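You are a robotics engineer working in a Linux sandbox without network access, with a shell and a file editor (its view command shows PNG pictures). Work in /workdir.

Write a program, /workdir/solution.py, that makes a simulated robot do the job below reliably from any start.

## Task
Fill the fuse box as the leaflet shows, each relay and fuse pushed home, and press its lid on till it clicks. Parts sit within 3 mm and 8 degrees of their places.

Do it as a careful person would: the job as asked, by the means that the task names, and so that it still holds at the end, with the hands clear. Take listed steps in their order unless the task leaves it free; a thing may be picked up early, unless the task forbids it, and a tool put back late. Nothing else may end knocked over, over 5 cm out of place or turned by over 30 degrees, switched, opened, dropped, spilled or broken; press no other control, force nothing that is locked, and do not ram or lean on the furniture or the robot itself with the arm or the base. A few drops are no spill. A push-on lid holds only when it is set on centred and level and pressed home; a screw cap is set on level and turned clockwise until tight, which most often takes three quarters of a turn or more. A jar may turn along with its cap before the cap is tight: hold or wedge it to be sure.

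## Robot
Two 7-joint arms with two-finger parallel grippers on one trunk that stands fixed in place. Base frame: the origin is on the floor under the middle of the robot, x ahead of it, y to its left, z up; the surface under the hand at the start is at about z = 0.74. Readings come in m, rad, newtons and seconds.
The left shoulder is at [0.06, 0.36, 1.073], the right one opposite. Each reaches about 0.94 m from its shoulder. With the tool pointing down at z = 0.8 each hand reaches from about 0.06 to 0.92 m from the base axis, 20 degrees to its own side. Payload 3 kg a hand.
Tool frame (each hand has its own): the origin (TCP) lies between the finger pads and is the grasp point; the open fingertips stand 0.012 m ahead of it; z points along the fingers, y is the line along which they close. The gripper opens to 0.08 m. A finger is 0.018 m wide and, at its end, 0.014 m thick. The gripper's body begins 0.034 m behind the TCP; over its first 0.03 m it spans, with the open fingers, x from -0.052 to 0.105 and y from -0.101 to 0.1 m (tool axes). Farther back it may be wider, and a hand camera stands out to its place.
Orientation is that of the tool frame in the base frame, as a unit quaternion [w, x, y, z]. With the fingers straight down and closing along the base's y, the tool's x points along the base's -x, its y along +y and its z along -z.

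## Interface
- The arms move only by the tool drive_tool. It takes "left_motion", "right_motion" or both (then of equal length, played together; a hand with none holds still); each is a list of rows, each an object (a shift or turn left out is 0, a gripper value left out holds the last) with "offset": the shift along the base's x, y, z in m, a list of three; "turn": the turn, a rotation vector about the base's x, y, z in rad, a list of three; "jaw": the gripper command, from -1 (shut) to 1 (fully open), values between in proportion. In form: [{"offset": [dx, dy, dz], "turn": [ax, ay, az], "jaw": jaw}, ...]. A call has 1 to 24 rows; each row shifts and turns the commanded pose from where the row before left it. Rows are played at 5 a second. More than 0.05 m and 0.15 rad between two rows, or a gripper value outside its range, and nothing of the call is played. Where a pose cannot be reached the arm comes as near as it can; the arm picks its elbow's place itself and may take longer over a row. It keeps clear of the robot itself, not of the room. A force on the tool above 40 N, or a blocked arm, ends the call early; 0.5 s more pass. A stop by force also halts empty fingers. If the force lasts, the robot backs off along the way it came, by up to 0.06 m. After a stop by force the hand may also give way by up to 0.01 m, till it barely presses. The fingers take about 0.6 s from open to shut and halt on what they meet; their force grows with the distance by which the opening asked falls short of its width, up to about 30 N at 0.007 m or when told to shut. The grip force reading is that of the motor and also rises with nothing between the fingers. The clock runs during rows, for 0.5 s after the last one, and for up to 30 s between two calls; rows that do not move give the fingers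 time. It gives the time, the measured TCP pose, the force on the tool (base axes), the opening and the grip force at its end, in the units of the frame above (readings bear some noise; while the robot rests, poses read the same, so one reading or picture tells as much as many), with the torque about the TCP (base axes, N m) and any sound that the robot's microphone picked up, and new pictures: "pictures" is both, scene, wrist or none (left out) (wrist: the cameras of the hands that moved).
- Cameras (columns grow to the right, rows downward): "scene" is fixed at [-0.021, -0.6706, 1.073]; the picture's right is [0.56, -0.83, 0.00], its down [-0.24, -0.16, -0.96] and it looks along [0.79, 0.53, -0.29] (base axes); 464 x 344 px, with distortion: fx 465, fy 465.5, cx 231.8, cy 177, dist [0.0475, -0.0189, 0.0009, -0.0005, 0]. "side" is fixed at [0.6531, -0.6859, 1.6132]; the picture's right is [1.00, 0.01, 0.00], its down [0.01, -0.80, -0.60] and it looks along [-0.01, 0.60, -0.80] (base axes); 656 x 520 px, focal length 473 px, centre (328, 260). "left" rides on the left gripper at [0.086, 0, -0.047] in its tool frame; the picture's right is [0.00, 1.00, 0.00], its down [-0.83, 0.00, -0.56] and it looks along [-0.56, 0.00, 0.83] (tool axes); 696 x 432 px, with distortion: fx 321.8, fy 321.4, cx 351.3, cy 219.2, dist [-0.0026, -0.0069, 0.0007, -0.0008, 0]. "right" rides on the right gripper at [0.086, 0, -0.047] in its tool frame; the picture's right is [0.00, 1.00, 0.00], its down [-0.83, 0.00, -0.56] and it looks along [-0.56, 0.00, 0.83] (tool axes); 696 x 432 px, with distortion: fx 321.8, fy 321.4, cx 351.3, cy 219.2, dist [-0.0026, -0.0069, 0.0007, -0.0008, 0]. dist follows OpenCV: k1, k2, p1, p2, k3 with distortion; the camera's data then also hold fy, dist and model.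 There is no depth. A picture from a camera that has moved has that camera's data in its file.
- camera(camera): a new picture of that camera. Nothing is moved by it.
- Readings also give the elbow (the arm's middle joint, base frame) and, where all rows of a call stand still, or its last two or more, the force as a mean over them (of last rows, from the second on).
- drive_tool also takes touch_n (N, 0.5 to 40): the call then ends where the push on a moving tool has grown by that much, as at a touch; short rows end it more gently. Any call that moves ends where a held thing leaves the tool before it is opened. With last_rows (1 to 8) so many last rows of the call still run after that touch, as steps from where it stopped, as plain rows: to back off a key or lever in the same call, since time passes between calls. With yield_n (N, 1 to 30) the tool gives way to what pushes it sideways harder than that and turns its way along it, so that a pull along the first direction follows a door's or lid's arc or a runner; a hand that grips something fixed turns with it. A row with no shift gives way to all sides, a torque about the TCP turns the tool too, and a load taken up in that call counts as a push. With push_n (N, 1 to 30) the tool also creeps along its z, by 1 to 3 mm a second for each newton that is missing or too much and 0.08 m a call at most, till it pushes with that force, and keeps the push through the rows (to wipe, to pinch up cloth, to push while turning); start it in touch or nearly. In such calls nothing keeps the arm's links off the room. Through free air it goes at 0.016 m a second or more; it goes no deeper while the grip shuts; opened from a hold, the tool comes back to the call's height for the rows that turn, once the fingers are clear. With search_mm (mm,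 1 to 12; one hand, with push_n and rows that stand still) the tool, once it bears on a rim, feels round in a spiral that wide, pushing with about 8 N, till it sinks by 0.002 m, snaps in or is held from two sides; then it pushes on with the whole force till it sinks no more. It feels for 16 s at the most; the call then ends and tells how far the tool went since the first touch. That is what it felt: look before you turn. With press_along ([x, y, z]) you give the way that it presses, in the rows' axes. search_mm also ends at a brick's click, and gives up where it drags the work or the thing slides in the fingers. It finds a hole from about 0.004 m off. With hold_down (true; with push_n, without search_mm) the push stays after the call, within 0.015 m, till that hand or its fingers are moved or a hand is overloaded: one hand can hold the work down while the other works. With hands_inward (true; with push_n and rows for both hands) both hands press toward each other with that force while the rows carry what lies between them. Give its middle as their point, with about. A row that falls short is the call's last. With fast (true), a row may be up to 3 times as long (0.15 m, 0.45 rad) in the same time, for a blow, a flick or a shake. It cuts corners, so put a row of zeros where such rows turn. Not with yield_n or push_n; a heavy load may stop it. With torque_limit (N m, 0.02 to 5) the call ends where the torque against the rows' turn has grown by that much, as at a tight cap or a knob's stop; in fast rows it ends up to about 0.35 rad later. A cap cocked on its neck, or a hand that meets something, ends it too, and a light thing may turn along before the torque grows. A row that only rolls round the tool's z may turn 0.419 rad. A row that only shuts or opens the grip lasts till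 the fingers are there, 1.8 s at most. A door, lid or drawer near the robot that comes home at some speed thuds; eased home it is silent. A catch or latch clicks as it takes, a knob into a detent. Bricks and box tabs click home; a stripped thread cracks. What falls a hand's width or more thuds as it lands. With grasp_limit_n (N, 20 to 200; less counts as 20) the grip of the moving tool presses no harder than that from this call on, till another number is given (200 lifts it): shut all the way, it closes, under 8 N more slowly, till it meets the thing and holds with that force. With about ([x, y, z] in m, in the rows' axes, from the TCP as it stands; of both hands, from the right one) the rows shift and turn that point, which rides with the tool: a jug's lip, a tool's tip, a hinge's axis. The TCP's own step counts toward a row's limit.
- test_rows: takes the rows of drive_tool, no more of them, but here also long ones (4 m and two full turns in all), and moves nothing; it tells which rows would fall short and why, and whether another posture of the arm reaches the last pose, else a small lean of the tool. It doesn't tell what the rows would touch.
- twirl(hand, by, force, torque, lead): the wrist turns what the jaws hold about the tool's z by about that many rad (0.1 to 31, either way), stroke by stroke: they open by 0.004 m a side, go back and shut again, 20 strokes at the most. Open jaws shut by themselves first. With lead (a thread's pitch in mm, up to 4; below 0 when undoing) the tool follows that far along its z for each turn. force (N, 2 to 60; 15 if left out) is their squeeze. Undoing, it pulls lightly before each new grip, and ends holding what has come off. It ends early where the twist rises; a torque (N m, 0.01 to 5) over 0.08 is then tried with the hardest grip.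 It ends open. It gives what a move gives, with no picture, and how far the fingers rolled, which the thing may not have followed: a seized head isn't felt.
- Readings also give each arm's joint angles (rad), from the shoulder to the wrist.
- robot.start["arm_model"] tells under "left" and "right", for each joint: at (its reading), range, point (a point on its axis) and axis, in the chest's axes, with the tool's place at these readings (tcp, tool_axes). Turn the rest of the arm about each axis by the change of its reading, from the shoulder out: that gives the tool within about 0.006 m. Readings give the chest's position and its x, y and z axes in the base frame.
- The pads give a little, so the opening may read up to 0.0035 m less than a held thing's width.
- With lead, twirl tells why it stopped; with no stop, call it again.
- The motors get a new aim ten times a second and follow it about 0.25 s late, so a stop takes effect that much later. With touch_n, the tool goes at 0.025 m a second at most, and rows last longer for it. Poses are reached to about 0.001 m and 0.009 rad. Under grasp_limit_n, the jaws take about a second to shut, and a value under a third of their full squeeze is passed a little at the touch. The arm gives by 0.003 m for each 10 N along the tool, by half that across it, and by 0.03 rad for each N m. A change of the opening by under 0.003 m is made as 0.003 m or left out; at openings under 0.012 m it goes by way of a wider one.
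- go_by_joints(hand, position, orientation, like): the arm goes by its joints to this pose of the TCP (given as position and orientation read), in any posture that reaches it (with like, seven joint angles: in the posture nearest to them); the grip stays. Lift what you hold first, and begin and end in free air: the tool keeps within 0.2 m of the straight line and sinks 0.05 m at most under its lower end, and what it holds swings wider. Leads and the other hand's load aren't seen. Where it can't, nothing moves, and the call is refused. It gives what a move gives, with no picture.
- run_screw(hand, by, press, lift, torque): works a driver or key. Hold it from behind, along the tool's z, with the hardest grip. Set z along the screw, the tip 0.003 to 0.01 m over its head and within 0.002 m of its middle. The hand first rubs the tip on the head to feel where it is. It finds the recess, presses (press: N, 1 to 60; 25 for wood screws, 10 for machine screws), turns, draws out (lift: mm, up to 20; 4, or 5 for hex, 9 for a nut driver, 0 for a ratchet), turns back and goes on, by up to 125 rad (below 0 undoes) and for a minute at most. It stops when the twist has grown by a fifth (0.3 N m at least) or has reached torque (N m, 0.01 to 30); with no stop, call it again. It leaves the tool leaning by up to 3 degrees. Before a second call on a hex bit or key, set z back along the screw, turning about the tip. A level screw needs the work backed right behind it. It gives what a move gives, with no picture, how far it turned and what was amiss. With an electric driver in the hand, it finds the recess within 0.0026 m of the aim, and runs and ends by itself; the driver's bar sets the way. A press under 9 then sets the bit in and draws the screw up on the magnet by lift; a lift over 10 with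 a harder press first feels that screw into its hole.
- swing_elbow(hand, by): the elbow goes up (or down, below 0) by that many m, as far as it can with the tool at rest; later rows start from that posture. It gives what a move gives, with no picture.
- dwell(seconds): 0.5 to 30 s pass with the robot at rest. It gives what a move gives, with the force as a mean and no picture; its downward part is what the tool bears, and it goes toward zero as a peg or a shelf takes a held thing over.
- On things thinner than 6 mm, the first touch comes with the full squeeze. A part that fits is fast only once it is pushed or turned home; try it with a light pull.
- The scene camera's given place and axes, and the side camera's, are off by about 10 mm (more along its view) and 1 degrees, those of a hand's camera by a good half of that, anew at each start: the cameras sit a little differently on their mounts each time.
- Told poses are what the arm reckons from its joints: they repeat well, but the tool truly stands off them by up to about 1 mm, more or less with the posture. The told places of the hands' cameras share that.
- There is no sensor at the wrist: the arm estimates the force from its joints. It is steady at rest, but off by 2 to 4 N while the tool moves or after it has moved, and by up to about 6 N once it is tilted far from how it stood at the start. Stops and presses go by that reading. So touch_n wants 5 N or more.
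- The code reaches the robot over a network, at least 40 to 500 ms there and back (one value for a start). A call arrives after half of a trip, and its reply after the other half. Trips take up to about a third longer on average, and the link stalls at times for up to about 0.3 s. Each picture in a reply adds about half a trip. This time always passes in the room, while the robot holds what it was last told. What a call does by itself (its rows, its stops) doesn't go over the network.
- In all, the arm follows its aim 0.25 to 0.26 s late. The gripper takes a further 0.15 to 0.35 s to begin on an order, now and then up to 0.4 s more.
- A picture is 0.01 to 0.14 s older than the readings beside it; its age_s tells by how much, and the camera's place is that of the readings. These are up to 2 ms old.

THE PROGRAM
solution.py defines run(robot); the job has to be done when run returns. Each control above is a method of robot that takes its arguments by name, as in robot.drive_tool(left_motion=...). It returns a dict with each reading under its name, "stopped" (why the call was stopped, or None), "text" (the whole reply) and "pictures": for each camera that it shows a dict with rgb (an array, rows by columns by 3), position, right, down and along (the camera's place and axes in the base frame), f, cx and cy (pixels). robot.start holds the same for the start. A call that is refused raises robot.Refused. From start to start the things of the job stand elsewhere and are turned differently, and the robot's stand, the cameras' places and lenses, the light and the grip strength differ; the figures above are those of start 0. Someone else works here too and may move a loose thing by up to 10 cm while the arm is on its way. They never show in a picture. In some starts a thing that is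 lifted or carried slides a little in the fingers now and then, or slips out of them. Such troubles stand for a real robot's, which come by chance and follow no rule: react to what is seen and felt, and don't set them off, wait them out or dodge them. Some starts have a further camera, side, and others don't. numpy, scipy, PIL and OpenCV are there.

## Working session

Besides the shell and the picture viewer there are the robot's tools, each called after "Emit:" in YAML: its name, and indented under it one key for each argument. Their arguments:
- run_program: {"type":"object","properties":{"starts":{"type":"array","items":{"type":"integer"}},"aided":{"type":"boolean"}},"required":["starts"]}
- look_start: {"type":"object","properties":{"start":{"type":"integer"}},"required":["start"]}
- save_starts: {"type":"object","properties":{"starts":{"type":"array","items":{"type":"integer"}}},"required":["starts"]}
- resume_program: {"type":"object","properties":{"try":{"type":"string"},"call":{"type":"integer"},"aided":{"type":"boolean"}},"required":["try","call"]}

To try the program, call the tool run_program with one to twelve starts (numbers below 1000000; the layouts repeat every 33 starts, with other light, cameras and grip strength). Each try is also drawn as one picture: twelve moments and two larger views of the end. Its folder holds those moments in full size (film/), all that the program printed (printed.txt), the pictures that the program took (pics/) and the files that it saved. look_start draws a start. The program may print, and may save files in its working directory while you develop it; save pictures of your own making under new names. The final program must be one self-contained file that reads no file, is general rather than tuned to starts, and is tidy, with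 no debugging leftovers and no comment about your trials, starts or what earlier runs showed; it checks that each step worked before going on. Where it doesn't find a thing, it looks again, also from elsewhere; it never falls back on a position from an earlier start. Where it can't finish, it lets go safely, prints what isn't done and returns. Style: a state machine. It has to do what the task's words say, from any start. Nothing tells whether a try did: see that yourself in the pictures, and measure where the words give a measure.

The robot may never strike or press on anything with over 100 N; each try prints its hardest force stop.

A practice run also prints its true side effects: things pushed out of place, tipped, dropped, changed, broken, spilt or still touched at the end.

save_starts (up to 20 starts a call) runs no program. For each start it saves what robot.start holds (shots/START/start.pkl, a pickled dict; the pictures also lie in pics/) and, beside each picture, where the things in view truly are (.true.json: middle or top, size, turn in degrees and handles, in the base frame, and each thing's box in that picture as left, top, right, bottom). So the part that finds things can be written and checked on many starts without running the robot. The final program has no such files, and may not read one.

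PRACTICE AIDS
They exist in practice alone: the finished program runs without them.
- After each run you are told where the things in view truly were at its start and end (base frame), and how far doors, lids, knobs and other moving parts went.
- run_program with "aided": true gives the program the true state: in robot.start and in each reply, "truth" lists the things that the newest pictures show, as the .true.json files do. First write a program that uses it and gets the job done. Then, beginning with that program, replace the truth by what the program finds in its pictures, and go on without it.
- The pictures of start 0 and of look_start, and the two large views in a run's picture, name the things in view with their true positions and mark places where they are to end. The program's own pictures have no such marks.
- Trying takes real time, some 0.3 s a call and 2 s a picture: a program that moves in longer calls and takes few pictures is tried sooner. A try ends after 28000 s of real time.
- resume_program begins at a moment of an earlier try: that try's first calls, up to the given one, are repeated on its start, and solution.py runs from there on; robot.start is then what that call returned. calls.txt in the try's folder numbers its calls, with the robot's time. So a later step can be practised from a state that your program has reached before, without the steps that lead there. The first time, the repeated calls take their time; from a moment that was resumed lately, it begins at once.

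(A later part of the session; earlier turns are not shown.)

```bash
cd /workdir && cat src/a_core.py src/b_model.py
```

```text
"""Fill the fuse box as the leaflet shows and press its lid on.

The parts lie on their sides. One hand picks a part up, the other takes it by
its head and pushes it into its socket. Everything is located with the two hand
cameras, which are first calibrated on the socket outlines printed on the box.
Lengths are in metres and angles in radians unless a name says otherwise.
"""
import itertools
import math
from collections import Counter
from contextlib import suppress
from dataclasses import dataclass, field, replace
from enum import Enum, auto
from functools import cached_property

import cv2
import numpy as np
from scipy import ndimage
from scipy.optimize import least_squares
from scipy.spatial.transform import Rotation

MM = 1e-3
DEG = math.pi / 180
EX, EY, EZ = np.eye(3)
HANDS = ("left", "right")
SIDE = {"left": 1.0, "right": -1.0}
OTHER = {"left": "right", "right": "left"}


# ---------------------------------------------------------------- geometry

def vec(*values):
    return np.array(values, float)


def unit(v):
    return v / max(np.linalg.norm(v), 1e-12)


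def wrap(angle, period=2 * math.pi):
    return (angle + period / 2) % period - period / 2


def rot(rotvec):
    return cv2.Rodrigues(np.asarray(rotvec, float))[0]


def rotvec_of(matrix):
    return Rotation.from_matrix(matrix).as_rotvec()


class Pose:
    """A rigid placement: position p and axes as the columns of R."""

    def __init__(self, p=(0, 0, 0), R=np.eye(3)):
        self.p, self.R = np.array(p, float), np.array(R, float)

    def __matmul__(self, other):
        return Pose(self.p + self.R @ other.p, self.R @ other.R)

    def inv(self):
        return Pose(-self.R.T @ self.p, self.R.T)

    def of(self, points):
        """Own coordinates to outer ones."""
        return np.asarray(points, float) @ self.R.T + self.p

    def into(self, points):
        """Outer coordinates to own ones."""
        return (np.asarray(points, float) - self.p) @ self.R

    def moved(self, shift):
        return Pose(self.p + shift, self.R)

    def nudged(self, twist):
        """Shifted and turned along its own axes by six small numbers."""
        return self @ Pose(twist[:3], rot(twist[3:]))

    @property
    def yaw(self):
        return math.atan2(self.R[1, 0], self.R[0, 0])


def flat_pose(x, y, z, yaw):
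    return Pose((x, y, z), rot(EZ * yaw))


def pointing_down(yaw=0.0, pitch=0.0):
    """Tool axes. At yaw 0 the camera looks away from the robot; pitch raises its view."""
    return rot(EZ * yaw) @ rot(-EY * pitch) @ np.diag([-1.0, 1.0, -1.0])


def mm_and_degrees(twist):
    return vec(*twist) * np.repeat([MM, DEG], 3)


def ramp(value, zero, one):
    return np.clip((value - zero) / (one - zero), 0, 1)


class Blocks:
    """A set of cuboids, each with its centre, axes and half sizes."""

    def __init__(self, centres, axes, halves):
        self.centres, self.axes, self.halves = centres, axes, halves

    @classmethod
    def from_mm(cls, *bounds):
        """Each is given as (x from, x to, y from, y to, z from, z to)."""
        ends = np.array(bounds, float).reshape(-1, 3, 2) * MM
        return cls(ends.mean(2), np.tile(np.eye(3), (len(ends), 1, 1)), np.abs(ends[..., 1] - ends[..., 0]) / 2)

    @classmethod
    def join(cls, sets):
        sets = [cls.from_mm(), *sets]
        return cls(*(np.concatenate([getattr(s, name) for s in sets]) for name in ("centres", "axes", "halves")))

    def __add__(self, other):
        return Blocks.join([self, other])

    def __len__(self):
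        return len(self.centres)

    def __getitem__(self, chosen):
        return Blocks(self.centres[chosen], self.axes[chosen], self.halves[chosen])

    def at(self, pose):
        return Blocks(pose.of(self.centres), pose.R @ self.axes, self.halves)

    def grown(self, margin):
        return Blocks(self.centres, self.axes, self.halves + margin)

    def corners(self):
        signs = np.array(list(itertools.product((-1, 1), repeat=3)))
        return (self.centres[:, None] + np.einsum("bij,bkj->bki", self.axes, signs * self.halves[:, None]))

    def distances(self, points):
        """From each point to each cuboid."""
        local = np.einsum("...bi,bij->...bj", np.asarray(points)[..., None, :] - self.centres, self.axes)
        return np.linalg.norm(np.maximum(np.abs(local) - self.halves, 0), axis=-1)

    def first_hit(self, eye, targets):
        """At what fraction of the way from the eye to each target a cuboid is met (inf: never)."""
        nearest = np.full(len(targets), np.inf)
        for centre, axes, half in zip(self.centres, self.axes, self.halves):
            start, ways = ((eye - centre) @ axes)[:, None], axes.T @ (targets - eye).T + 1e-12
            one, two = (-half[:, None] - start) / ways, (half[:, None] - start) / ways
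            enter, leave = np.minimum(one, two).max(0), np.maximum(one, two).min(0)
            nearest = np.where((enter < leave) & (enter > 0), np.minimum(nearest, enter), nearest)
        return nearest

    def gaps(self, other, beyond=0.03):
        """For each cuboid the gap to the nearest of the others; below zero where they overlap."""
        result = np.full(len(self), beyond)
        mine, theirs = np.nonzero(other.distances(self.centres) - np.linalg.norm(self.halves, axis=1)[:, None] < beyond)
        turn = np.einsum("nji,njk->nik", self.axes[mine], other.axes[theirs])
        shift = np.einsum("nji,nj->ni", self.axes[mine], other.centres[theirs] - self.centres[mine])
        own, foreign = np.broadcast_to(np.eye(3), turn.shape), turn.transpose(0, 2, 1)
        crossed = np.cross(own[:, :, None], foreign[:, None]).reshape(-1, 9, 3)
        crossed /= np.maximum(np.linalg.norm(crossed, axis=2, keepdims=True), 0.01)
        ways = np.concatenate([own, foreign, crossed], 1)
        apart = (np.abs(ways @ shift[..., None]) - np.abs(ways) @ self.halves[mine][..., None]
                 - np.abs(ways @ turn) @ other.halves[theirs][..., None])[..., 0]
        np.minimum.at(result, mine, np.where(np.linalg.norm(ways, axis=2) > 0.99, apart, -1).max(1))
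        return result


NO_BLOCKS = Blocks.join([])


# ----------------------------------------------------------------- cameras

MAT_COLOUR = vec(84, 128, 109)


class View:
    """One picture, with the poses of the camera and the tool that it was taken from."""

    def __init__(self, picture, hand, opening):
        self.hand, self.opening, self.rgb = hand, opening, picture["rgb"]
        self.focal = vec(picture["f"], picture.get("fy", picture["f"]))
        self.centre = vec(picture["cx"], picture["cy"])
        self.dist = np.array(picture.get("dist", np.zeros(5)), float)
        self.size = vec(self.rgb.shape[1], self.rgb.shape[0])
        axes = np.array([picture["right"], picture["down"], picture["along"]], float).T
        self.told = Pose(picture["position"], Rotation.from_matrix(axes).as_matrix())
        self.tool = self.pose = self.told

    def place(self, told_mount, mount, shift):
        self.tool = (self.told @ told_mount.inv()).moved(shift)
        self.pose = self.tool @ mount
        return self

    @cached_property
    def grey(self):
        return cv2.cvtColor(self.rgb, cv2.COLOR_RGB2GRAY).astype(np.float32)

    @cached_property
    def colour(self):
        """The picture with its cast and exposure taken out by means of the bench's green mat."""
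        pixels = self.rgb[::4, ::4].reshape(-1, 3).astype(float)
        red, green, blue = pixels.T
        mat = pixels[(green > red * 1.15) & (green > blue * 1.03) & (green > 50)]
        gain = MAT_COLOUR / np.median(mat, 0) if len(mat) > 500 else np.ones(3)
        return (self.rgb * gain).astype(np.float32)

    def project(self, points, pose=None):
        q = (pose or self.pose).into(points)
        depth = np.maximum(q[..., 2], 1e-3)
        x, y = np.clip(q[..., 0] / depth, -2, 2), np.clip(q[..., 1] / depth, -2, 2)
        k1, k2, p1, p2, k3 = self.dist
        r = np.minimum(x * x + y * y, 2.5)
        gain = 1 + r * (k1 + r * (k2 + r * k3))
        bent = np.stack([x * gain + 2 * p1 * x * y + p2 * (r + 2 * x * x),
                         y * gain + p1 * (r + 2 * y * y) + 2 * p2 * x * y], -1)
        return bent * self.focal + self.centre

    def rays(self, pixels):  #dev
        pixels = np.asarray(pixels, float)  #dev
        matrix = np.array([[self.focal[0], 0, self.centre[0]], [0, self.focal[1], self.centre[1]], [0, 0, 1]])  #dev
        flat = cv2.undistortPoints(pixels.reshape(-1, 1, 2), matrix, self.dist).reshape(-1, 2)  #dev
        return (np.c_[flat, np.ones(len(flat))] @ self.pose.R.T).reshape(pixels.shape[:-1] + (3,))  #dev
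#dev
    def inside(self, pixels, margin=2):
        return np.all((pixels >= margin) & (pixels <= self.size - 1 - margin), -1)

    def scale_at(self, point):
        """Pixels per metre at a point."""
        return self.focal[0] / max(self.pose.into(point)[2], 0.02)


def sample(image, pixels):
    """Bilinear samples of an image at an array of (column, row) pairs."""
    shape = pixels.shape[:-1]
    flat = pixels.reshape(-1, 2).astype(np.float32)
    count = len(flat)
    if count == 0:
        return np.zeros(shape + image.shape[2:], image.dtype)
    grid = np.resize(flat, (-(-count // 256), 256, 2))
    out = cv2.remap(image, grid, None, cv2.INTER_LINEAR, borderMode=cv2.BORDER_REPLICATE)
    return out.reshape((-1,) + image.shape[2:])[:count].reshape(shape + image.shape[2:])


def peak_offsets(response, steps):
    """Place and height of each row's highest value, between the samples."""
    rows = np.arange(len(response))
    best = np.clip(response.argmax(1), 1, response.shape[1] - 2)
    before, at, after = (response[rows, best + k] for k in (-1, 0, 1))
    bend = np.minimum(before - 2 * at + after, -1e-6)
    shift = np.clip(0.5 * (before - after) / bend, -1, 1)
    return steps[best] + shift * (steps[1] - steps[0]), np.where((at >= before) & (at >= after), at, 0)


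def image_normals(view, points, tangents, pose=None):
    pixels = view.project(points, pose)
    along = view.project(points + tangents * 0.2 * MM, pose) - pixels
    along /= np.maximum(np.linalg.norm(along, axis=-1, keepdims=True), 1e-9)
    return pixels, np.stack([-along[..., 1], along[..., 0]], -1)


# ------------------------------------------------- what the things look like

def shade(rgb):
    """Hue in degrees, saturation and brightness of balanced colours."""
    red, green, blue = rgb[..., 0], rgb[..., 1], rgb[..., 2]
    total = red + green + blue
    a, b = (red - green) / (total + 30), (red + green - 2 * blue) / (total + 30) / math.sqrt(3)
    return np.degrees(np.arctan2(b, a)), np.hypot(a, b), total / 3


# Hue, its tolerance, and the saturation and brightness from which on a colour counts.
HUES = {"blue": (-105, 25, 0.11, 0), "brown": (50, 16, 0.12, 0), "pink": (0, 28, 0.07, 0),
        "green": (161, 13, 0.15, 0), "yellow": (88, 15, 0.16, 60), "red": (32, 11, 0.2, 0),
        "orange": (59, 13, 0.19, 55), "brass": (78, 24, 0.11, 0), "mat": (183, 20, 0.1, 0)}


def likeness(colour, shades):
    """How much, from 0 to 1, pixels look like a named colour. Glare pales a part, so less is asked of bright ones."""
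    hue, saturation, light = shades
    if colour == "pale":
        return ramp(light, 95, 135) * ramp(saturation, 0.095, 0.055)
    if colour == "dull":
        return ramp(light, 215, 180) * ramp(saturation, 0.095, 0.055)
    if colour == "tin":
        return ramp(light, 40, 70) * ramp(saturation, 0.1, 0.055)
    if colour == "dark":
        return ramp(light, 65, 40)
    if colour == "smoke":
        return ramp(saturation, 0.115, 0.08)
    middle, tolerance, least, lit = HUES[colour]
    glare = 1 if colour in ("mat", "brass") else np.maximum(light / 125, 1)
    like = ramp(np.abs(wrap(hue - middle, 360)), 1.5 * tolerance, 0.6 * tolerance)
    like = like * ramp(saturation * glare, 0.7 * least, 1.3 * least) * ramp(light, 0.6 * lit - 1, 1.2 * lit)
    return like * ramp(light, 150, 115) * ramp(saturation, 0.5, 0.4) if colour == "brown" else like


class Shape:
    """Cuboids with points along their edges, for finding a thing in pictures."""

    def __init__(self, blocks, spacing=4 * MM, bevel=0.25 * MM):
        self.blocks, rows = blocks, []
        for index, (centre, half) in enumerate(zip(blocks.centres, blocks.halves)):
            for along in range(3):
                count = int(np.clip(round(2 * half[along] / spacing), 0, 12))
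                for one, two, k in itertools.product((-1, 1), (-1, 1), range(count)):
                    tangent, first, second = np.roll(np.eye(3), -along, 0) * vec(1, one, two)[:, None]
                    point = centre + (half - bevel) * (first + second + tangent * 0.9 * ((2 * k + 1) / count - 1))
                    rows.append((point, tangent, first, second, index, 2 * half[along] / count))
        self.points, self.tangents, self.first, self.second, self.owner, self.lengths = map(np.array, zip(*rows))


STANCES = {"x up": np.array([EZ, -EY, EX]).T, "y up": np.array([EY, EZ, EX]).T,
           "head up": np.eye(3), "head down": np.diag([1.0, -1.0, -1.0])}


def stance_of(pose):
    up = np.abs(pose.R[2]).argmax()
    return list(STANCES)[up + (up == 2 and pose.R[2, 2] < 0)]


@dataclass(frozen=True)
class Kind:
    """A kind of part. Its frame lies where housing and contacts meet, z points to
    its head, and x runs from the front of the box to the back once it is seated."""
    name: str
    body: tuple        # size of the housing in mm
    contacts: tuple    # (x, y, size x, size y) of each blade or plug in mm
    contact_mm: float
    metal: str         # colour of the contacts; empty for a plug of the housing's colour
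    outline: tuple     # size of the white outline round its socket in mm
    giver_mm: float    # place along z of the fingers that pick it up
    taker_mm: float    # place along z of the fingers that take it over
    stances: tuple     # the ways it mostly lies

    @cached_property
    def size(self):
        return vec(*self.body) * MM

    @cached_property
    def middle(self):
        return EZ * self.size[2] / 2

    @cached_property
    def shape(self):
        x, y, z = self.body
        return Shape(Blocks.from_mm((-x / 2, x / 2, -y / 2, y / 2, 0, z), *(
            (u - du / 2, u + du / 2, v - dv / 2, v + dv / 2, -self.contact_mm, 0) for u, v, du, dv in self.contacts)))

    @cached_property
    def bulk(self):
        """The housing, and one cuboid round all the contacts."""
        corners = self.shape.blocks[1:].corners().reshape(-1, 3) / MM
        return self.shape.blocks[:1] + Blocks.from_mm(np.c_[corners.min(0), corners.max(0)].ravel())

    def resting(self, stance):
        """Its pose on a level surface, with the middle of the housing above the origin."""
        pose = Pose(R=STANCES[stance])
        pose = pose.moved(-pose.of(self.middle))
        return pose.moved(-EZ * pose.of(self.bulk.corners())[..., 2].min())

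    def equals(self, pose):
        """The poses that look the same as a given one."""
        count = 4 if self.body[0] == self.body[1] else 2
        return [pose @ flat_pose(0, 0, 0, 2 * math.pi * k / count) for k in range(count)]

    def colours(self, colour):
        """What to look for on the housing and on each contact."""
        colour = colour if colour in HUES else "dull"
        return [colour] + [self.metal or colour] * len(self.contacts)


SQUARE = Kind("square relay", (28, 28, 25),
              ((8.6, 0, 1.4, 6.3), (-8.6, 0, 1.4, 6.3), (0, 8.6, 6.3, 1.4), (0, -8.6, 6.3, 1.4)),
              12, "brass", (30.1, 30.1), 3.0, 24.0, ("x up",))
NARROW = Kind("narrow relay", (23, 15.5, 25), ((7, 0, 1.4, 6.3), (0, 0, 1.4, 6.3), (-7, 0, 1.4, 6.3)),
              12, "brass", (25.1, 17.6), 0.5, 25.5, ("y up", "x up"))
CARTRIDGE = Kind("cartridge fuse", (12, 14, 19), ((0, 0, 9.6, 11.6),),
                 8, "", (11.5, 13.5), -2.5, 21.5, ("x up", "y up"))
MAXI = Kind("maxi fuse", (9, 29, 21.5), ((0, 8, 1.2, 8), (0, -8, 1.2, 8)),
            12.5, "tin", (11.1, 31.1), 0.5, 21.5, ("x up",))
KINDS = (SQUARE, NARROW, CARTRIDGE, MAXI)


@dataclass(frozen=True)
class Socket:
    kind: Kind
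    colour: str
    x_mm: float
    y_mm: float

    @property
    def place(self):
        return Pose((self.x_mm * MM, self.y_mm * MM, 0))

    def __str__(self):
        return f"{self.colour} {self.kind.name} (socket at {self.x_mm:g}, {self.y_mm:g} mm)"


# Steps 2 to 5 of the leaflet, each from left to right, in the frame of the box's deck.
LEAFLET_STEPS = (
    [Socket(SQUARE, c, 44, y) for c, y in zip(("black", "grey", "black", "grey"), (81, 27, -27, -81))],
    [Socket(NARROW, c, 0, y) for c, y in zip(("blue", "brown", "blue"), (95, 66, 37))],
    [Socket(CARTRIDGE, c, 0, y)
     for c, y in zip(("pink", "green", "yellow", "pink", "green"), (4, -21, -46, -71, -96))],
    [Socket(MAXI, c, -44, y)
     for c, y in zip(("red", "yellow", "green", "blue", "green", "orange"), (90, 54, 18, -18, -54, -90))],
)
SOCKETS = [socket for step in LEAFLET_STEPS for socket in step]
DECK_HEIGHT = 50 * MM


def both_sides(*bounds):
    return Blocks.from_mm(*bounds, *((x0, x1, -y1, -y0, z0, z1) for x0, x1, y0, y1, z0, z1 in bounds))


# The bench, in a frame that lies on the mat under the middle of the box.
BOX = Blocks.from_mm((-73, 73, -118, 118, 6, 38), (-68, 68, -113, 113, 38, 50))
PLATES = Blocks.from_mm((-91, 91, -140, 140, 0, 7)) + both_sides((-52, 72, 163, 346, 0, 3.5))
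HOLDERS = both_sides((-52, 72, 174, 335, 0, 19))
CORNERS = both_sides((46, 85, 118, 129, 0, 20), (-85, -46, 118, 129, 0, 20),
                     (73, 85, 90, 129, 0, 20), (-85, -73, 90, 129, 0, 20))
BOLTS = both_sides(*((x - 3, x + 3, y - 3, y + 3, 0, z) for x, y, z in
                     ((20, 131, 10), (-20, 131, 10), (60, 168, 7), (-41, 168, 7), (60, 341, 7), (-41, 341, 7))))
BINS = Blocks.from_mm((-32, 165, 486, 640, 0, 110), (-32, 440, -650, -490, 0, 110), (468, 560, -800, 800, 0, 90))
MAT = Blocks.from_mm((-350, 470, -680, 680, -40, 0))

# The leaflet from the middle of its lower edge, and the lid from the middle of its rim.
LEAFLET = (Blocks.from_mm((0, 20, -212, 212, 0, 310)).at(Pose(R=rot(EY * 21 * DEG)))
           + Blocks.from_mm((0, 190, -212, 212, 0, 4), (70, 120, -100, 100, 0, 150)))
LID = Shape(Blocks.from_mm((-73, 73, -118, 118, 0, 43.5), (-5, 5, -35, 35, 43.5, 60.5)), 8 * MM)
HANDLE = Shape(LID.blocks[1:])
LID_TOP, HANDLE_TOP, LID_SEAT = 43.5 * MM, 60.5 * MM, 40.8 * MM
LID_WEIGHT = 3.0

# The camera as the data sheet places it in the tool frame.
TOLD_MOUNT = Pose((0.086, 0, -0.047), rot(-EY * 34.3 * DEG) @ rot(EZ * 90 * DEG))
TIP = 12 * MM
PAD_GIVE = 0.9 * MM
PALM = Blocks.from_mm((-18, 18, -102, 102, -60, -35), (-30, 30, -104, 104, -110, -60), (-53, -28, -17, 17, -90, -46),
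                      (20, 80, -12, 12, -100, -55), (73, 113, -16, 16, -90, -43), (-50, 50, -50, 50, -270, -110))


def fingers(inner, outer=None):
    """The room that the fingers take at one opening, or on their way between two."""
    near, far = inner / MM / 2, (outer or inner) / MM / 2
    return both_sides((-9, 9, near, far + 14.5, 3, 12), (-9.5, 9.5, near, far + 17.5, -7, 3),
                      (-10.5, 10.5, near + 5, far + 23, -17, -7), (-10.5, 10.5, near, far + 27, -35, -17))
```

```bash
cd /workdir && cat src/c_box.py src/d_fit.py
```

```text
# ------------------------------------------- finding the box and the mounts

def outline_points(sockets, count=6):
    """Points on the printed socket outlines, and the lines' directions there."""
    points, tangents = [], []
    for socket in sockets:
        half = vec(*socket.kind.outline, 0) * MM / 2
        for across, along in ((EX, EY), (EY, EX)):
            for side, t in itertools.product((-1, 1), np.linspace(-0.8, 0.8, count)):
                points.append(socket.place.p + half * (side * across + t * along))
                tangents.append(along)
    return np.array(points), np.array(tangents)


def rough_box(view, around, span):
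    """Best match of the socket outlines near a place: (score, camera pose over the deck).
    The camera may sit well off its told place along its view, so that is searched too."""
    half = np.array([70, 120])
    template = np.zeros(2 * half, np.float32)
    marks = np.round(outline_points(SOCKETS, 60)[0][:, :2] / MM).astype(int) + half
    template[marks[:, 0], marks[:, 1]] = 1
    template = cv2.GaussianBlur(template, (0, 0), 1.2)
    template -= cv2.GaussianBlur(template, (0, 0), 4)
    extent = half + np.round(vec(*span) / MM).astype(int)
    grid = np.stack(np.meshgrid(*(np.arange(-e, e) for e in extent), 0, indexing="ij"), -1)[:, :, 0] * MM

    def match(slide, yaw):
        frame, camera = flat_pose(*around, yaw), view.pose @ Pose(EZ * slide)
        pixels = view.project(frame.of(grid), camera)
        lines = cv2.morphologyEx(np.log(sample(view.grey, pixels) + 20), cv2.MORPH_TOPHAT, np.ones((5, 5)))
        lines = (np.minimum(lines, 0.5) * view.inside(pixels)).astype(np.float32)
        scores = cv2.matchTemplate(lines, template, cv2.TM_CCORR) / np.sum(template ** 2)
        row, column = np.unravel_index(scores.argmax(), scores.shape)
        return float(scores[row, column]), slide, yaw, frame @ Pose(grid[row + half[0], column + half[1]])

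    def best_of(slides, yaws):
        return max((match(slide, yaw) for slide in slides for yaw in yaws), key=lambda m: m[0])

    _, slide, yaw, _ = best_of(np.arange(-24, 37, 12) * MM, vec(-3, 0, 3) * DEG)
    _, slide, yaw, _ = best_of(slide + vec(-8, -4, 0, 4, 8) * MM, [yaw])
    score, slide, yaw, deck = best_of([slide], yaw + vec(-2, -1, 0, 1, 2) * DEG)
    return score, deck.inv() @ view.pose @ Pose(EZ * slide), deck


def find_lines(view, points, tangents, reach, pose=None):
    """Nearest bright line to each point: its pixel, the normal, and whether it showed."""
    pixels, normals = image_normals(view, points, tangents, pose)
    steps = np.arange(-reach - 2, reach + 2.01, 0.5)
    profile = sample(view.grey, pixels[:, None] + normals[:, None] * steps[None, :, None])
    response = -ndimage.gaussian_filter1d(profile, 1.6, axis=1, order=2)[:, 3:-3]
    offsets, height = peak_offsets(response, steps[3:-3])
    return pixels + normals * offsets[:, None], normals, view.inside(pixels, reach + 3) & (height > 0.8)


def camera_over_deck(view, guess):
    """The camera's pose in the deck's frame from the outlines alone, or None."""
    pose = guess
    plain = [socket for socket in SOCKETS if socket.kind is not CARTRIDGE]
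    for sockets, reach in ((plain, 6), (plain, 4), (plain, 2), (SOCKETS, 1.5)):
        points, tangents = outline_points(sockets)
        found, normals, seen = find_lines(view, points, tangents, reach, pose)
        if seen.sum() < 100:
            return None

        def misses(twist):
            return ((view.project(points[seen], pose.nudged(twist)) - found[seen]) * normals[seen]).sum(1)

        fit = least_squares(misses, np.zeros(6), loss="cauchy", f_scale=reach / 6, x_scale=[MM] * 3 + [0.005] * 3)
        pose = pose.nudged(fit.x)
    return pose if np.mean(np.abs(fit.fun) < 0.4) > 0.6 else None


def pad_edges(opening):
    """Edges of the finger pads that face the camera, and the way to their dark side."""
    points, tangents, inward = [], [], []
    for side in (-1, 1):
        for z in np.linspace(-4, 6, 6):
            points.append(vec(9, side * (opening / MM / 2 + 9.3), z) * MM)
            tangents.append(EZ)
            inward.append(-side * EY)
        for y in np.linspace(2, 8, 6):
            points.append(vec(9, side * (opening / MM / 2 + y), 9.6) * MM)
            tangents.append(EY)
            inward.append(-EZ)
    return np.array(points), np.array(tangents), np.array(inward)


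def find_pad_edges(view, mount):
    points, tangents, inward = pad_edges(view.opening)
    pixels, normals = image_normals(view, points, tangents, mount)
    normals *= np.sign(((pixels - view.project(points + inward * MM, mount)) * normals).sum(1))[:, None]
    steps = np.arange(-10, 10.01, 0.5)
    profile = sample(view.grey, pixels[:, None] + normals[:, None] * steps[None, :, None])
    offsets, height = peak_offsets(ndimage.gaussian_filter1d(profile, 2, axis=1, order=1), steps)
    seen = (height > 3) & view.inside(pixels)
    return points[seen], (pixels + normals * offsets[:, None])[seen], normals[seen]


def solve_mount(sightings, deck):
    """What agrees best with several (view, camera over deck) pairs and with the places of the
    fingers in those views: the camera's mount as told and as it is, and the deck's pose."""
    guess = np.r_[np.zeros(7), deck.p, deck.yaw]
    pads = []

    def unpack(x):
        return TOLD_MOUNT @ Pose(EZ * x[6]), TOLD_MOUNT.nudged(x[:6]), flat_pose(*x[7:])

    def misses(x):
        told_mount, mount, deck = unpack(x)
        out = [x[:3] / 0.02, x[3:6] / 0.03, x[6:7] / 0.005]
        for view, camera in sightings:
            seen = view.told @ told_mount.inv() @ mount @ camera.inv()
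            out += [(seen.p - deck.p) / (0.25 * MM), rotvec_of(seen.R @ deck.R.T) / (0.1 * DEG)]
        for view, points, found, normals in pads:
            out.append(((view.project(points, mount) - found) * normals).sum(1) / 1.5)
        return np.concatenate(out)

    guess = least_squares(misses, guess, x_scale=MM, loss="soft_l1").x
    for _ in range(2):
        pads = [(view, *find_pad_edges(view, unpack(guess)[1])) for view, _ in sightings]
        guess = least_squares(misses, guess, x_scale=MM, loss="soft_l1").x
    return unpack(guess)


# ------------------------------------------------ fitting things to pictures

class Contour:
    """The edge points of a shape that show in one view, with their outward normals there."""

    def __init__(self, shape, colours, pose, view, screen):
        eye = pose.into(view.pose.p)
        facing = [((eye - shape.points) * normal).sum(1) > 0 for normal in (shape.first, shape.second)]
        shown = (facing[0] | facing[1]) & (shape.blocks.grown(-0.5 * MM).first_hit(eye, shape.points) > 1)
        points = pose.of(shape.points)
        pixels, normals = image_normals(view, points, shape.tangents @ pose.R.T)
        outward = view.project(pose.of(shape.points + (shape.first + shape.second) * MM)) - pixels
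        normals *= np.sign((outward * normals).sum(1))[:, None]
        shown &= view.inside(pixels, 3) & (screen.first_hit(view.pose.p, points) > 0.985)
        colours = np.array(colours)
        rim = facing[0] != facing[1]
        if len(colours) > 1 and colours[0] == colours[1]:
            aside = shape.points + (shape.first + shape.second) * MM
            rim &= np.isinf(shape.blocks.first_hit(eye, aside))
        sight = shape.points - eye
        slant = np.linalg.norm(np.cross(shape.tangents, sight), axis=1) / np.linalg.norm(sight, axis=1)
        self.view, self.scale = view, view.scale_at(pose.p)
        self.points, self.pixels, self.normals = points[shown], pixels[shown], normals[shown]
        self.rim, self.colours, self.main = rim[shown], colours[shape.owner[shown]], shape.owner[shown] == 0
        self.weights = (shape.lengths * slant * self.scale / 10)[shown] * np.where(self.main, 1, 0.6)

    def slopes(self):
        """Pixels that each point moves along its normal for each metre along x, y and z."""
        moved = self.view.project(self.points[:, None] + np.eye(3) * 0.1 * MM) - self.pixels[:, None]
        return (moved * self.normals[:, None]).sum(2) / (0.1 * MM)

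    def responses(self, reach, blur):
        """Along each normal, every half pixel: how much the thing's colour ends there, and
        how much of an edge of any kind there is."""
        steps = np.arange(-reach, reach + 0.25, 0.5)
        aside = self.normals[:, None, ::-1] * vec(1, -1) * 1.2
        line = self.pixels[:, None] + self.normals[:, None] * steps[:, None]
        rgb = sum(sample(self.view.colour, line + aside * k) for k in (-1, 0, 1)) / 3
        shades, like = shade(rgb), np.zeros(rgb.shape[:2])
        for colour in set(self.colours):
            chosen = self.colours == colour
            like[chosen] = likeness(colour, [value[chosen] for value in shades])
        gain = 2 * blur * math.sqrt(2 * math.pi)
        ending = -ndimage.gaussian_filter1d(like, 2 * blur, axis=1, order=1, mode="nearest") * gain
        slope = ndimage.gaussian_filter1d(rgb, 2 * blur, axis=1, order=1, mode="nearest")
        change = np.linalg.norm(slope, axis=2) * gain
        return ending * self.rim[:, None], change / (change + 0.5 * shades[2] + 15)

    def merit(self, reach, blur):
        ending, change = self.responses(reach, blur)
        return (ending + change * np.where(self.rim, 0.9, 0.6)[:, None]) * self.weights[:, None]


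def merit_at(table, offsets):
    """Sum of the contour points' merits for each row of offsets, in pixels."""
    last = table.shape[1] - 1
    place = np.clip(offsets * 2 + last / 2, 0, last - 1e-6)
    whole = place.astype(int)
    flat, index = table.ravel(), whole + np.arange(len(table)) * table.shape[1]
    return (flat[index] + (flat[index + 1] - flat[index]) * (place - whole)).sum(-1)


def twisted(pose, frame, twist):
    """The pose after a shift and a turn along the axes of a frame, about that frame's origin."""
    return frame.nudged(twist) @ frame.inv() @ pose


def align(shape, colours, pose, sights, frame, spread):
    """The pose near a given one that best fits the edges in some (view, what may hide it) pairs.
    The spread tells how far it may be off along and about the frame's axes."""
    random, twist, spread = np.random.default_rng(0), np.zeros(6), np.asarray(spread, float)
    for narrowing in (1.0, 0.35, 0.12):
        contours = [Contour(shape, colours, twisted(pose, frame, twist), *sight) for sight in sights]
        contours = [contour for contour in contours if len(contour.points) > 3]
        if not contours:
            break
        slopes = np.vstack([contour.slopes() for contour in contours]) @ frame.R
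        levers = frame.into(np.vstack([contour.points for contour in contours])) - twist[:3]
        jacobian = np.c_[slopes, np.cross(levers, slopes)] * spread
        blur = float(np.clip(0.3 * narrowing * np.median(np.linalg.norm(jacobian, axis=1)), 0.9, 3))
        reach = math.ceil(min(3 * narrowing * np.linalg.norm(jacobian, axis=1).max() + 3 * blur, 45))
        table = np.vstack([contour.merit(reach, blur) for contour in contours])
        so_far, mean, root = twist / np.maximum(spread, 1e-9), np.zeros(6), np.eye(6) * narrowing
        for _ in range(9):
            trials = mean + random.standard_normal((240, 6)) @ root.T
            merit = merit_at(table, trials @ jacobian.T) - 0.25 * ((trials + so_far) ** 2).sum(1)
            best = trials[np.argsort(merit)[-30:]]
            root = np.linalg.cholesky((best - mean).T @ (best - mean) / len(best) + 1e-8 * np.eye(6))
            mean = best.mean(0)
        twist = twist + mean * spread
    return twisted(pose, frame, twist)


def agreement(shape, colours, pose, sights):
    """How well, from about 0 to 1, the pictures show the thing at a pose, and how many
    pixels of its outline that rests on."""
    total = weight = 0.0
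    for sight in sights:
        contour = Contour(shape, colours, pose, *sight)
        if len(contour.points) > 3:
            ending, change = (values[:, 8:13].max(1) for values in contour.responses(5, 1.1))
            total += (np.where(contour.rim, 0.7 * ending + 0.5 * change, 0.5 * change) * contour.weights).sum()
            weight += (np.where(contour.rim, 1, 0.35) * contour.weights).sum()
    return total / max(weight, 1e-6), 10 * weight


def sweep(shape, colours, lying, place, sights, radius, yaws):
    """For each yaw, the best pose of a thing that lies level within a radius of a place."""
    steps = np.linspace(-radius, radius, 2 * math.ceil(radius / (1.6 * MM)) + 1)
    shifts = np.array([(x, y, 0) for x in steps for y in steps if math.hypot(x, y) <= radius * 1.05])
    found = []
    for yaw in yaws:
        pose, merit, weight = flat_pose(*place, yaw) @ lying, np.zeros(len(shifts)), 1e-6
        for sight in sights:
            contour = Contour(shape, colours, pose, *sight)
            if len(contour.points) > 3:
                blur = max(contour.scale * 1.1 * MM, 1.0)
                table = contour.merit(math.ceil(contour.scale * radius * 1.3 + 2 * blur), blur)
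                merit += merit_at(table, shifts @ contour.slopes().T)
                weight += (np.where(contour.rim, 1, 0.35) * contour.weights).sum()
        found.append((merit.max() / weight, pose.moved(shifts[merit.argmax()])))
    return sorted(found, key=lambda item: -item[0])


def with_hand(view, screen):
    """A view and all that may hide something in it, the hand's own fingers included."""
    return view, screen + fingers(view.opening).grown(1.5 * MM).at(view.tool)


def clearest(views, screen, point, count):
    """The few views that show a point largest and from above, but from different sides."""
    rated = []
    for view in views:
        sight = with_hand(view, screen)
        around = point + vec(0, 0, 0, 1, 0, 0, -1, 0, 0, 0, 1, 0, 0, -1, 0).reshape(-1, 3) * 12 * MM
        shown = np.mean(view.inside(view.project(around), 4) & (view.pose.into(around)[:, 2] > 0.03)
                        & (sight[1].first_hit(view.pose.p, around) > 0.96))
        way = unit(view.pose.p - point)
        if shown > 0.5:
            rated.append([shown ** 2 * math.sqrt(max(way[2], 0.05)) / np.linalg.norm(view.pose.p - point), way, sight])
    chosen = []
    while rated and len(chosen) < count:
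        rated.sort(key=lambda item: item[0])
        _, way, sight = rated.pop()
        chosen.append(sight)
        for item in rated:
            item[0] *= 0.4 + 0.6 * ramp(np.linalg.norm(item[1] - way), 0, 0.45)
    return chosen


def vote(views, screen, grid, colours):
    """For each colour, how much the views agree that the points of a grid have it."""
    points = grid.reshape(-1, 3)
    totals, weights = {colour: np.zeros(len(points)) for colour in colours}, np.full(len(points), 0.3)
    for view in views:
        pixels = view.project(points)
        seen = np.flatnonzero(view.inside(pixels) & (view.pose.into(points)[:, 2] > 0.03))
        hit = with_hand(view, screen)[1].first_hit(view.pose.p, points[seen])
        seen, backed = seen[hit > 1], np.isfinite(hit[hit > 1])
        away = view.pose.p - points[seen]
        weight = 0.3 * away[:, 2] ** 2 / np.linalg.norm(away, axis=1) ** 4 / 3
        shades = shade(sample(view.colour, pixels[seen]))
        weights[seen] += weight
        for colour in colours:
            like = likeness(colour, shades)
            totals[colour][seen] += weight * (np.where(backed, 0.3 * like, like) if colour not in HUES else like)
    return {colour: (total / weights).reshape(grid.shape[:2]) for colour, total in totals.items()}


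def level_grid(frame, xs, ys, height, step):
    x, y = np.meshgrid(np.arange(*xs, step), np.arange(*ys, step), indexing="ij")
    return frame.of(np.stack([x, y, np.full_like(x, height)], -1))


def peaks(votes, grid, size, least, count):
    """The highest few places of a vote map, smoothed to a thing's size."""
    cells = size / np.linalg.norm(grid[1, 0] - grid[0, 0])
    smooth = ndimage.gaussian_filter(votes, cells / 3.5)
    tops = (smooth == ndimage.maximum_filter(smooth, 2 * int(cells * 0.6) + 1)) & (smooth > least)
    order = np.argsort(-smooth[tops])[:count]
    return list(grid[tops][order])


def best_placement(votes, grid, inside, outside, yaws):
    """Where on a vote map a footprint has most votes inside it and fewest round it: (score, pose)."""
    step = np.linalg.norm(grid[1, 0] - grid[0, 0])
    half = math.ceil(np.linalg.norm((inside + outside).corners()[..., :2], axis=-1).max() / step)
    cells = level_grid(Pose(), (-half, half + 1), (-half, half + 1), 0, 1) * step
    found = []
    for yaw in yaws:
        turned = flat_pose(0, 0, 0, yaw).into(cells)
        within, near = (blocks.distances(turned).min(-1) == 0 for blocks in (inside, outside))
        template = within / within.sum() - (near & ~within) / (near & ~within).sum()
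        scores = cv2.filter2D(votes.astype(np.float32), -1, template, borderType=cv2.BORDER_CONSTANT)
        best = np.unravel_index(scores.argmax(), scores.shape)
        found.append((float(scores[best]), flat_pose(*grid[best], yaw + math.atan2(*(grid[1, 0] - grid[0, 0])[1::-1]))))
    return max(found, key=lambda item: item[0])
```

```bash
cd /workdir && cat src/e_find.py
```

```text
# -------------------------------------------------------- finding the parts

@dataclass(eq=False)
class Part:
    kind: Kind
    colour: str
    pose: Pose
    score: float
    views: list = field(default_factory=list)   # pictures that show it where it lies now
    awkward: bool = False                       # whether it has to be moved before the box fills up
    just_found: bool = False

    @property
    def middle(self):
        return self.pose.of(self.kind.middle)

    @property
    def bulk(self):
        return self.kind.bulk.at(self.pose)

    def suits(self, other):
        """Whether a socket, or another part, is of its sort."""
        return self.kind is other.kind and self.colour == other.colour


def housing_shade(kind, pose, sights):
    """Hue, saturation and brightness of the face of a housing that points up most."""
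    axis = np.abs(pose.R[2]).argmax()
    face = np.array(list(itertools.product(np.linspace(-0.38, 0.38, 5), repeat=3)))
    face[:, axis] = 0.5 * np.sign(pose.R[2, axis])
    points = pose.of(kind.middle + np.unique(face, axis=0) * kind.size)
    return shade(np.median(np.vstack([sample(view.colour, view.project(points)) for view, _ in sights]), 0))


def colour_of(kind, pose, sights):
    hue, _, light = housing_shade(kind, pose, sights)
    if kind is SQUARE:
        return "black" if light < 95 else "grey"
    return min({s.colour for s in SOCKETS if s.kind is kind}, key=lambda c: abs(wrap(hue - HUES[c][0], 360)))


def laid_on(floor, kind, pose):
    """The pose in which a part comes to rest on a level surface, on the face that is nearest to lying flat."""
    up = np.abs(pose.R[2]).argmax()
    axis = np.cross(pose.R[:, up] * np.sign(pose.R[2, up]), EZ)
    axes = rot(unit(axis) * math.asin(min(np.linalg.norm(axis), 1))) @ pose.R
    level = Pose(pose.of(kind.middle) - axes @ kind.middle, axes)
    return level.moved(EZ * (floor - kind.bulk.at(level).corners()[..., 2].min()))


def flat_if_on_deck(kind, colours, pose, sights, bench):
    """A part close above the deck is taken to lie flat on it, unless the pictures speak against that."""
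    flat = laid_on(bench.p[2] + DECK_HEIGHT, kind, pose)
    middle = pose.of(kind.middle)
    if np.linalg.norm(flat.of(kind.middle) - middle) > 11 * MM or BOX.at(bench).distances(middle).min() > 35 * MM:
        return pose
    for spread in ((4, 4, 0, 0, 0, 5), (1.5, 1.5, 0, 0, 0, 3)):
        flat = align(kind.shape, colours, flat, sights, Pose(flat.of(kind.middle)), mm_and_degrees(spread))
    loss = agreement(kind.shape, colours, pose, sights)[0] - agreement(kind.shape, colours, flat, sights)[0]
    return flat if loss < 0.125 else pose


def fit_part(kind, colour, place, views, bench, screen, stances, anchor=None, level=0.0):
    """The best explanation as one kind of part of what lies at a place, on something that is about
    level above the mat. The anchor is the point of the part that is taken to be there; the middle
    of its housing if left out."""
    sights = clearest(views, screen, place, 3)
    shape, colours = kind.shape, kind.colours(colour)
    uneven = (PLATES + HOLDERS).at(bench)
    tilted = level > 0 or uneven.distances(place).min() < 32 * MM
    spreads = [(2, 2, 2.5, 8, 8, 8), (1.5, 1.5, 1.5, 5, 5, 5)] if tilted else [(2, 2, 0.7, 0, 0, 8)]
    if level > 0:
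        spreads.insert(0, (3, 3, 5, 14, 14, 10))
    best = Part(kind, colour, Pose(place), 0.0)
    for stance in stances if sights else ():
        resting = kind.resting(stance)
        if anchor is not None:
            resting = resting.moved(-resting.of(anchor) * (1, 1, 0))
        ground = vec(*place[:2], bench.p[2] + (level or 3 * MM * tilted))
        for _, pose in sweep(shape, colours, resting, ground, sights, 9 * MM, np.arange(0, 360, 15) * DEG)[:3]:
            for spread in spreads:
                pose = align(shape, colours, pose, sights, Pose(pose.of(kind.middle)), mm_and_degrees(spread))
            score = agreement(shape, colours, pose, sights)[0] - (0 if stance in kind.stances else 0.05)
            solid = kind.bulk[:1] if level else kind.bulk
            sunk = -solid.at(pose).gaps(uneven + (MAT + BOX).at(bench)).min()
            score -= 0.05 * max(sunk / MM - 3, 0)
            if not tilted:
                pose = pose.moved(EZ * (bench.p[2] + resting.p[2] - pose.p[2]))
            if score > best.score:
                best = Part(kind, colour_of(kind, pose, sights), pose, score, [view for view, _ in sights])
    if level and best.score > 0.3:
        best.pose = flat_if_on_deck(kind, colours, best.pose, sights, bench)
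    return best


def find_again(part, view, bench, screen):
    """A better fit of a part with the help of a close view, or None if it is not there any more."""
    kind, sights = part.kind, [with_hand(view, screen)]
    colours = kind.colours(part.colour)
    pose = align(kind.shape, colours, part.pose, sights, Pose(part.middle), mm_and_degrees((1.5, 1.5, 1, 3, 3, 5)))
    across_sight = np.cross(pose.of(kind.middle) - part.middle, unit(part.middle - view.pose.p))
    unmoved = agreement(kind.shape, colours, pose, sights)[0] > 0.55 and np.linalg.norm(across_sight) < 2.5 * MM
    level = part.bulk.corners()[..., 2].min() - bench.p[2]
    for stances, least in (([stance_of(part.pose)], 0.7), (STANCES, 0.55)):
        seen = fit_part(kind, part.colour, part.middle, [view] + (part.views if unmoved else []), bench, screen,
                        stances, level=level if level > 10 * MM else 0.0)
        if seen.score > least and seen.colour == part.colour:
            return seen
    return None


def is_gone(part, views, screen):
    """Whether pictures show the place of a part, but not the part."""
    shape, colours, sights = part.kind.shape, part.kind.colours(part.colour), clearest(views, screen, part.middle, 3)
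    pose = align(shape, colours, part.pose, sights, Pose(part.middle), mm_and_degrees((1.5, 1.5, 1, 0, 0, 4)))
    score, outline = agreement(shape, colours, pose, sights)
    log('twin %.2f %.0f' % (score, outline))  #dev
    return outline > 40 and score < 0.3


def between_pads(kind, held):
    """A part's pose in the hand once the closing fingers have turned and centred it."""
    across = np.abs(held.R[1]).argmax()
    axis = np.cross(held.R[:, across] * np.sign(held.R[1, across]), EY)
    axes = rot(unit(axis) * math.asin(min(np.linalg.norm(axis), 1))) @ held.R
    middle = kind.middle - EZ * kind.contact_mm * MM / 2 * (across == 2)
    return Pose(held.of(middle) * (1, 0, 1) - axes @ middle, axes)


def width_between_pads(kind, held):
    return np.abs(held.R[1]) @ kind.size


def as_felt(kind, held, opening):
    """The pose in the hand, given a quarter turn if the opening shows that the other sides are gripped."""
    turned = held @ flat_pose(0, 0, 0, 90 * DEG)
    misfits = [abs(width_between_pads(kind, pose) - PAD_GIVE - opening) for pose in (held, turned)]
    return turned if misfits[1] < min(misfits[0] - 0.1 * MM, 1.5 * MM) else held


def fit_held(part, held, view, spreads):
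    """The pose in the hand that a picture shows, and how well it shows it. One picture says little about the
    distance, so the first, narrow spread wins unless a wider one, or a swing between the pads, fits far better."""
    shape, colours = part.kind.shape, part.kind.colours(part.colour)
    sights, fits = [(view, fingers(view.opening + 1.5 * MM).at(view.tool))], []
    guesses = [(0.12 * rank, 0, spread) for rank, spread in enumerate(spreads)]
    for handicap, swing, spread in guesses + [(0.22, swing, (3, 0.4, 3, 0, 8, 0)) for swing in (-40, -20, 20, 40)]:
        pose = view.tool @ Pose(R=rot(EY * swing * DEG)) @ held
        pose = align(shape, colours, pose, sights, Pose(pose.of(part.kind.middle), view.tool.R), mm_and_degrees(spread))
        fits.append((handicap, view.tool.inv() @ pose, agreement(shape, colours, pose, sights)[0]))
    if max(fits, key=lambda fit: fit[2] - fit[0])[0]: say('SLID', NCALL[0], max(fits, key=lambda fit: fit[2] - fit[0])[0])  #dev
    return max(fits, key=lambda fit: fit[2] - fit[0])[1:]


def fit_offered(part, expected, view, giver, opening):
    """The pose of a part in the other hand, from a picture that looks onto its head.
    It is centred between that hand's fingers, so only their depth on it is in doubt."""
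    shape, colours = part.kind.shape, part.kind.colours(part.colour)
    sights = [(view, (fingers(opening) + PALM).at(giver) + fingers(view.opening).at(view.tool))]
    frame = Pose(expected.of(part.kind.middle), giver.R)
    pose = align(shape, colours, expected, sights, frame, mm_and_degrees((0.4, 0.3, 2, 0.5, 0.5, 0.5)))
    log('offer score %.2f' % agreement(shape, colours, pose, sights)[0])  #dev
    return pose if agreement(shape, colours, pose, sights)[0] > 0.4 else expected


def candidates(views, bench, screen, xs, ys, wanted, any_stance, level):
    """Fits of the wanted sockets' parts to whatever has their colours in a stretch of the bench."""
    found = []
    for kind in KINDS:
        colours = sorted({"dull" if kind is SQUARE else s.colour for s in wanted if s.kind is kind})
        if not colours:
            continue
        height = kind.size.min() / 2 + 3 * MM
        grid = level_grid(bench, xs, ys, level + height, 2.5 * MM)
        votes = vote(views, screen, grid, colours + ["brass"] * (kind is SQUARE))
        if level:
            level_topped = screen[np.abs(screen.axes[:, 2]).max(1) > 0.99]
            borne = np.array([level_topped.distances(row - EZ * height).min(1) < 8 * MM for row in grid])
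            votes = {colour: values * borne for colour, values in votes.items()}
        seeds = [(colour, place, None) for colour in colours
                 for place in peaks(votes[colour], grid, kind.size.max() * 0.8, 0.3, 3 if level else 7)]
        if kind is SQUARE:
            seeds += [("dull", place, -EZ * 6 * MM)
                      for place in peaks(votes["brass"], grid, 16 * MM, 0.12, 4 if level else 12)]
        stances = STANCES if any_stance else kind.stances
        found += [fit_part(kind, colour, place, views, bench, screen, stances, anchor, level)
                  for colour, place, anchor in seeds]
    return found


def relays_on_deck(views, bench, screen):
    """A square relay hardly stands out from the deck, but it gives itself away by hiding the printed outlines."""
    deck = bench @ Pose(EZ * DECK_HEIGHT)
    points, tangents = outline_points(SOCKETS, 10)
    points, tangents = deck.of(points), tangents @ deck.R.T
    free = screen.distances(points + EZ * 8 * MM).min(1) > 4 * MM
    grid = level_grid(deck, (-0.075, 0.075), (-0.12, 0.12), 18 * MM, 2.5 * MM)
    hidden, due = np.zeros(grid.shape[:2]), np.full(grid.shape[:2], 3.0)
    for view, around in clearest(views, screen, deck.p + EZ * 0.04, 3):
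        shown = free & view.inside(view.project(points), 6) & (around.first_hit(view.pose.p, points + EZ * MM) > 1)
        missing = ~find_lines(view, points, tangents, 1.5)[2]
        crossings = points + (view.pose.p - points) * 18 * MM / (view.pose.p[2] - deck.p[2])
        near = np.linalg.norm(grid[:, :, None] - crossings[shown], axis=-1) < 14 * MM
        hidden, due = hidden + near @ missing[shown].astype(float), due + near.sum(-1)
    fits = [fit_part(SQUARE, "dull", place, views, bench, screen, STANCES, level=DECK_HEIGHT)
            for place in peaks(hidden / due, grid, 14 * MM, 0.45, 1)]
    return [replace(part, score=part.score + 0.2) for part in fits]


def lacking(sockets, parts):
    """The sockets that are left over when each part is given to one that it suits."""
    sockets = list(sockets)
    for part in parts:
        suited = [socket for socket in sockets if part.suits(socket)]
        if suited:
            sockets.remove(suited[0])
    return sockets


def find_parts(views, bench, screen, xs, ys, sockets, known):
    """Parts for those sockets that none of the known parts is for. What is found is masked for
    the next search, which brings out close neighbours. The last one also looks on top of things."""
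    parts = []
    for least, any_stance, levels in ((0.66, False, [0]), (0.66, True, [0]), (0.55, True, [0, 19, 35, 50, 62, 74])):
        wanted = lacking(sockets, known + parts)
        if not wanted:
            break
        taken = Blocks.join(part.bulk for part in known + parts)
        found = [part for level in levels
                 for part in candidates(views, bench, screen + taken, xs, ys, wanted, any_stance, level * MM)]
        if any(levels) and any(socket.kind is SQUARE for socket in wanted):
            found += relays_on_deck(views, bench, screen + taken)
        for part in sorted(found, key=lambda part: -part.score):
            if (part.score > least and part.bulk.gaps(taken).min() > -3 * MM
                    and screen.distances(part.middle).min() > 0):
                taken += part.bulk
                if any(part.suits(socket) for socket in lacking(sockets, known + parts)):
                    parts.append(part)
    return parts


def find_leaflet(views, bench, screen):
    """The middle of the leaflet's lower edge, or None."""
    grid = level_grid(bench, (0.1, 0.42), (-0.5, 0.65), 0, 4 * MM)
    votes = vote(views, screen, grid, ("pale", "mat"))
    score, pose = best_placement(votes["pale"] - votes["mat"], grid, Blocks.from_mm((0, 16, -210, 210, -1, 1)),
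                                 Blocks.from_mm((-16, 6, -250, 250, -1, 1)), np.arange(-30, 30.1, 1.5) * DEG)
    return pose if score > 0.7 else None


def rough_lid(views, bench, screen):
    """The lid's place on the mat to about a centimetre, or None."""
    grid = level_grid(bench, (-0.35, 0.46), (-0.62, 0.62), 20 * MM, 5 * MM)
    votes = vote(views, screen, grid, ("smoke", "mat"))
    footprint = LID.blocks[:1].at(Pose(-EZ * 20 * MM))
    score, pose = best_placement(votes["smoke"] - votes["mat"], grid, footprint, footprint.grown(25 * MM),
                                 np.arange(-90, 90, 4) * DEG)
    return pose.moved(-EZ * 20 * MM) if score > 0.5 else None


def fit_lid(pose, views, screen, spreads):
    """The lid's pose near a given one, and how well the pictures show its outline and its handle there."""
    sights, colours = clearest(views, screen, pose.of(EZ * LID_TOP), 4), ["smoke"] * len(LID.blocks)
    for spread in spreads:
        pose = align(LID, colours, pose, sights, Pose(pose.of(EZ * LID_TOP)), mm_and_degrees(spread))
    return pose, (agreement(LID, colours, pose, sights)[0] + agreement(HANDLE, ["dark"], pose, sights)[0]) / 2


def lid_still_at(pose, view):
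    """Whether a close view shows the lid's handle where it was."""
    sights = [with_hand(view, NO_BLOCKS)]
    seen = align(HANDLE, ["dark"], pose, sights, Pose(pose.of(EZ * LID_TOP)), mm_and_degrees((3, 3, 0.3, 0, 0, 2)))
    log('lid near', agreement(HANDLE, ["dark"], seen, sights)[0], (seen.p - pose.p) / MM, (seen.yaw - pose.yaw) / DEG)  #dev
    return agreement(HANDLE, ["dark"], seen, sights)[0] > 0.4 and np.linalg.norm(seen.p - pose.p) < 5.5 * MM


def find_lid(views, bench, screen, left_at=None):
    """The lid's pose, or None. It most likely lies flat on the mat, or on its seat once it has
    been handled; round the place where a hand has left it, it may also lie askew on something."""
    likely, askew = [], []
    rough = rough_lid(views, bench, screen + PLATES.at(bench))
    if rough:
        likely.append(fit_lid(rough, views, screen, ((8, 8, 1, 0, 0, 4), (3, 3, 0.3, 0, 0, 2))))
    if left_at:
        likely.append(fit_lid(bench @ Pose(EZ * LID_SEAT), views, screen, ((0.7, 0.7, 1, 0, 0, 0),)))
        random, spreads = np.random.default_rng(0), ((12, 12, 8, 7, 7, 5), (5, 5, 4, 3, 3, 2), (2, 2, 2, 1, 1, 1))
        for height in np.tile((LID_SEAT, LID_SEAT + 9 * MM, 20 * MM, 60 * MM, 75 * MM), 6):
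            guess = flat_pose(*left_at.p[:2], bench.p[2] + height, left_at.yaw)
            guess = guess.nudged(random.standard_normal(6) * mm_and_degrees((10, 10, 0, 6, 6, 3)))
            askew.append(fit_lid(guess, views, screen, spreads))
    fits = [(None, 0.52)] + [(pose, score + 0.04) for pose, score in likely] + askew
    return max(fits, key=lambda fit: fit[1])[0]
```

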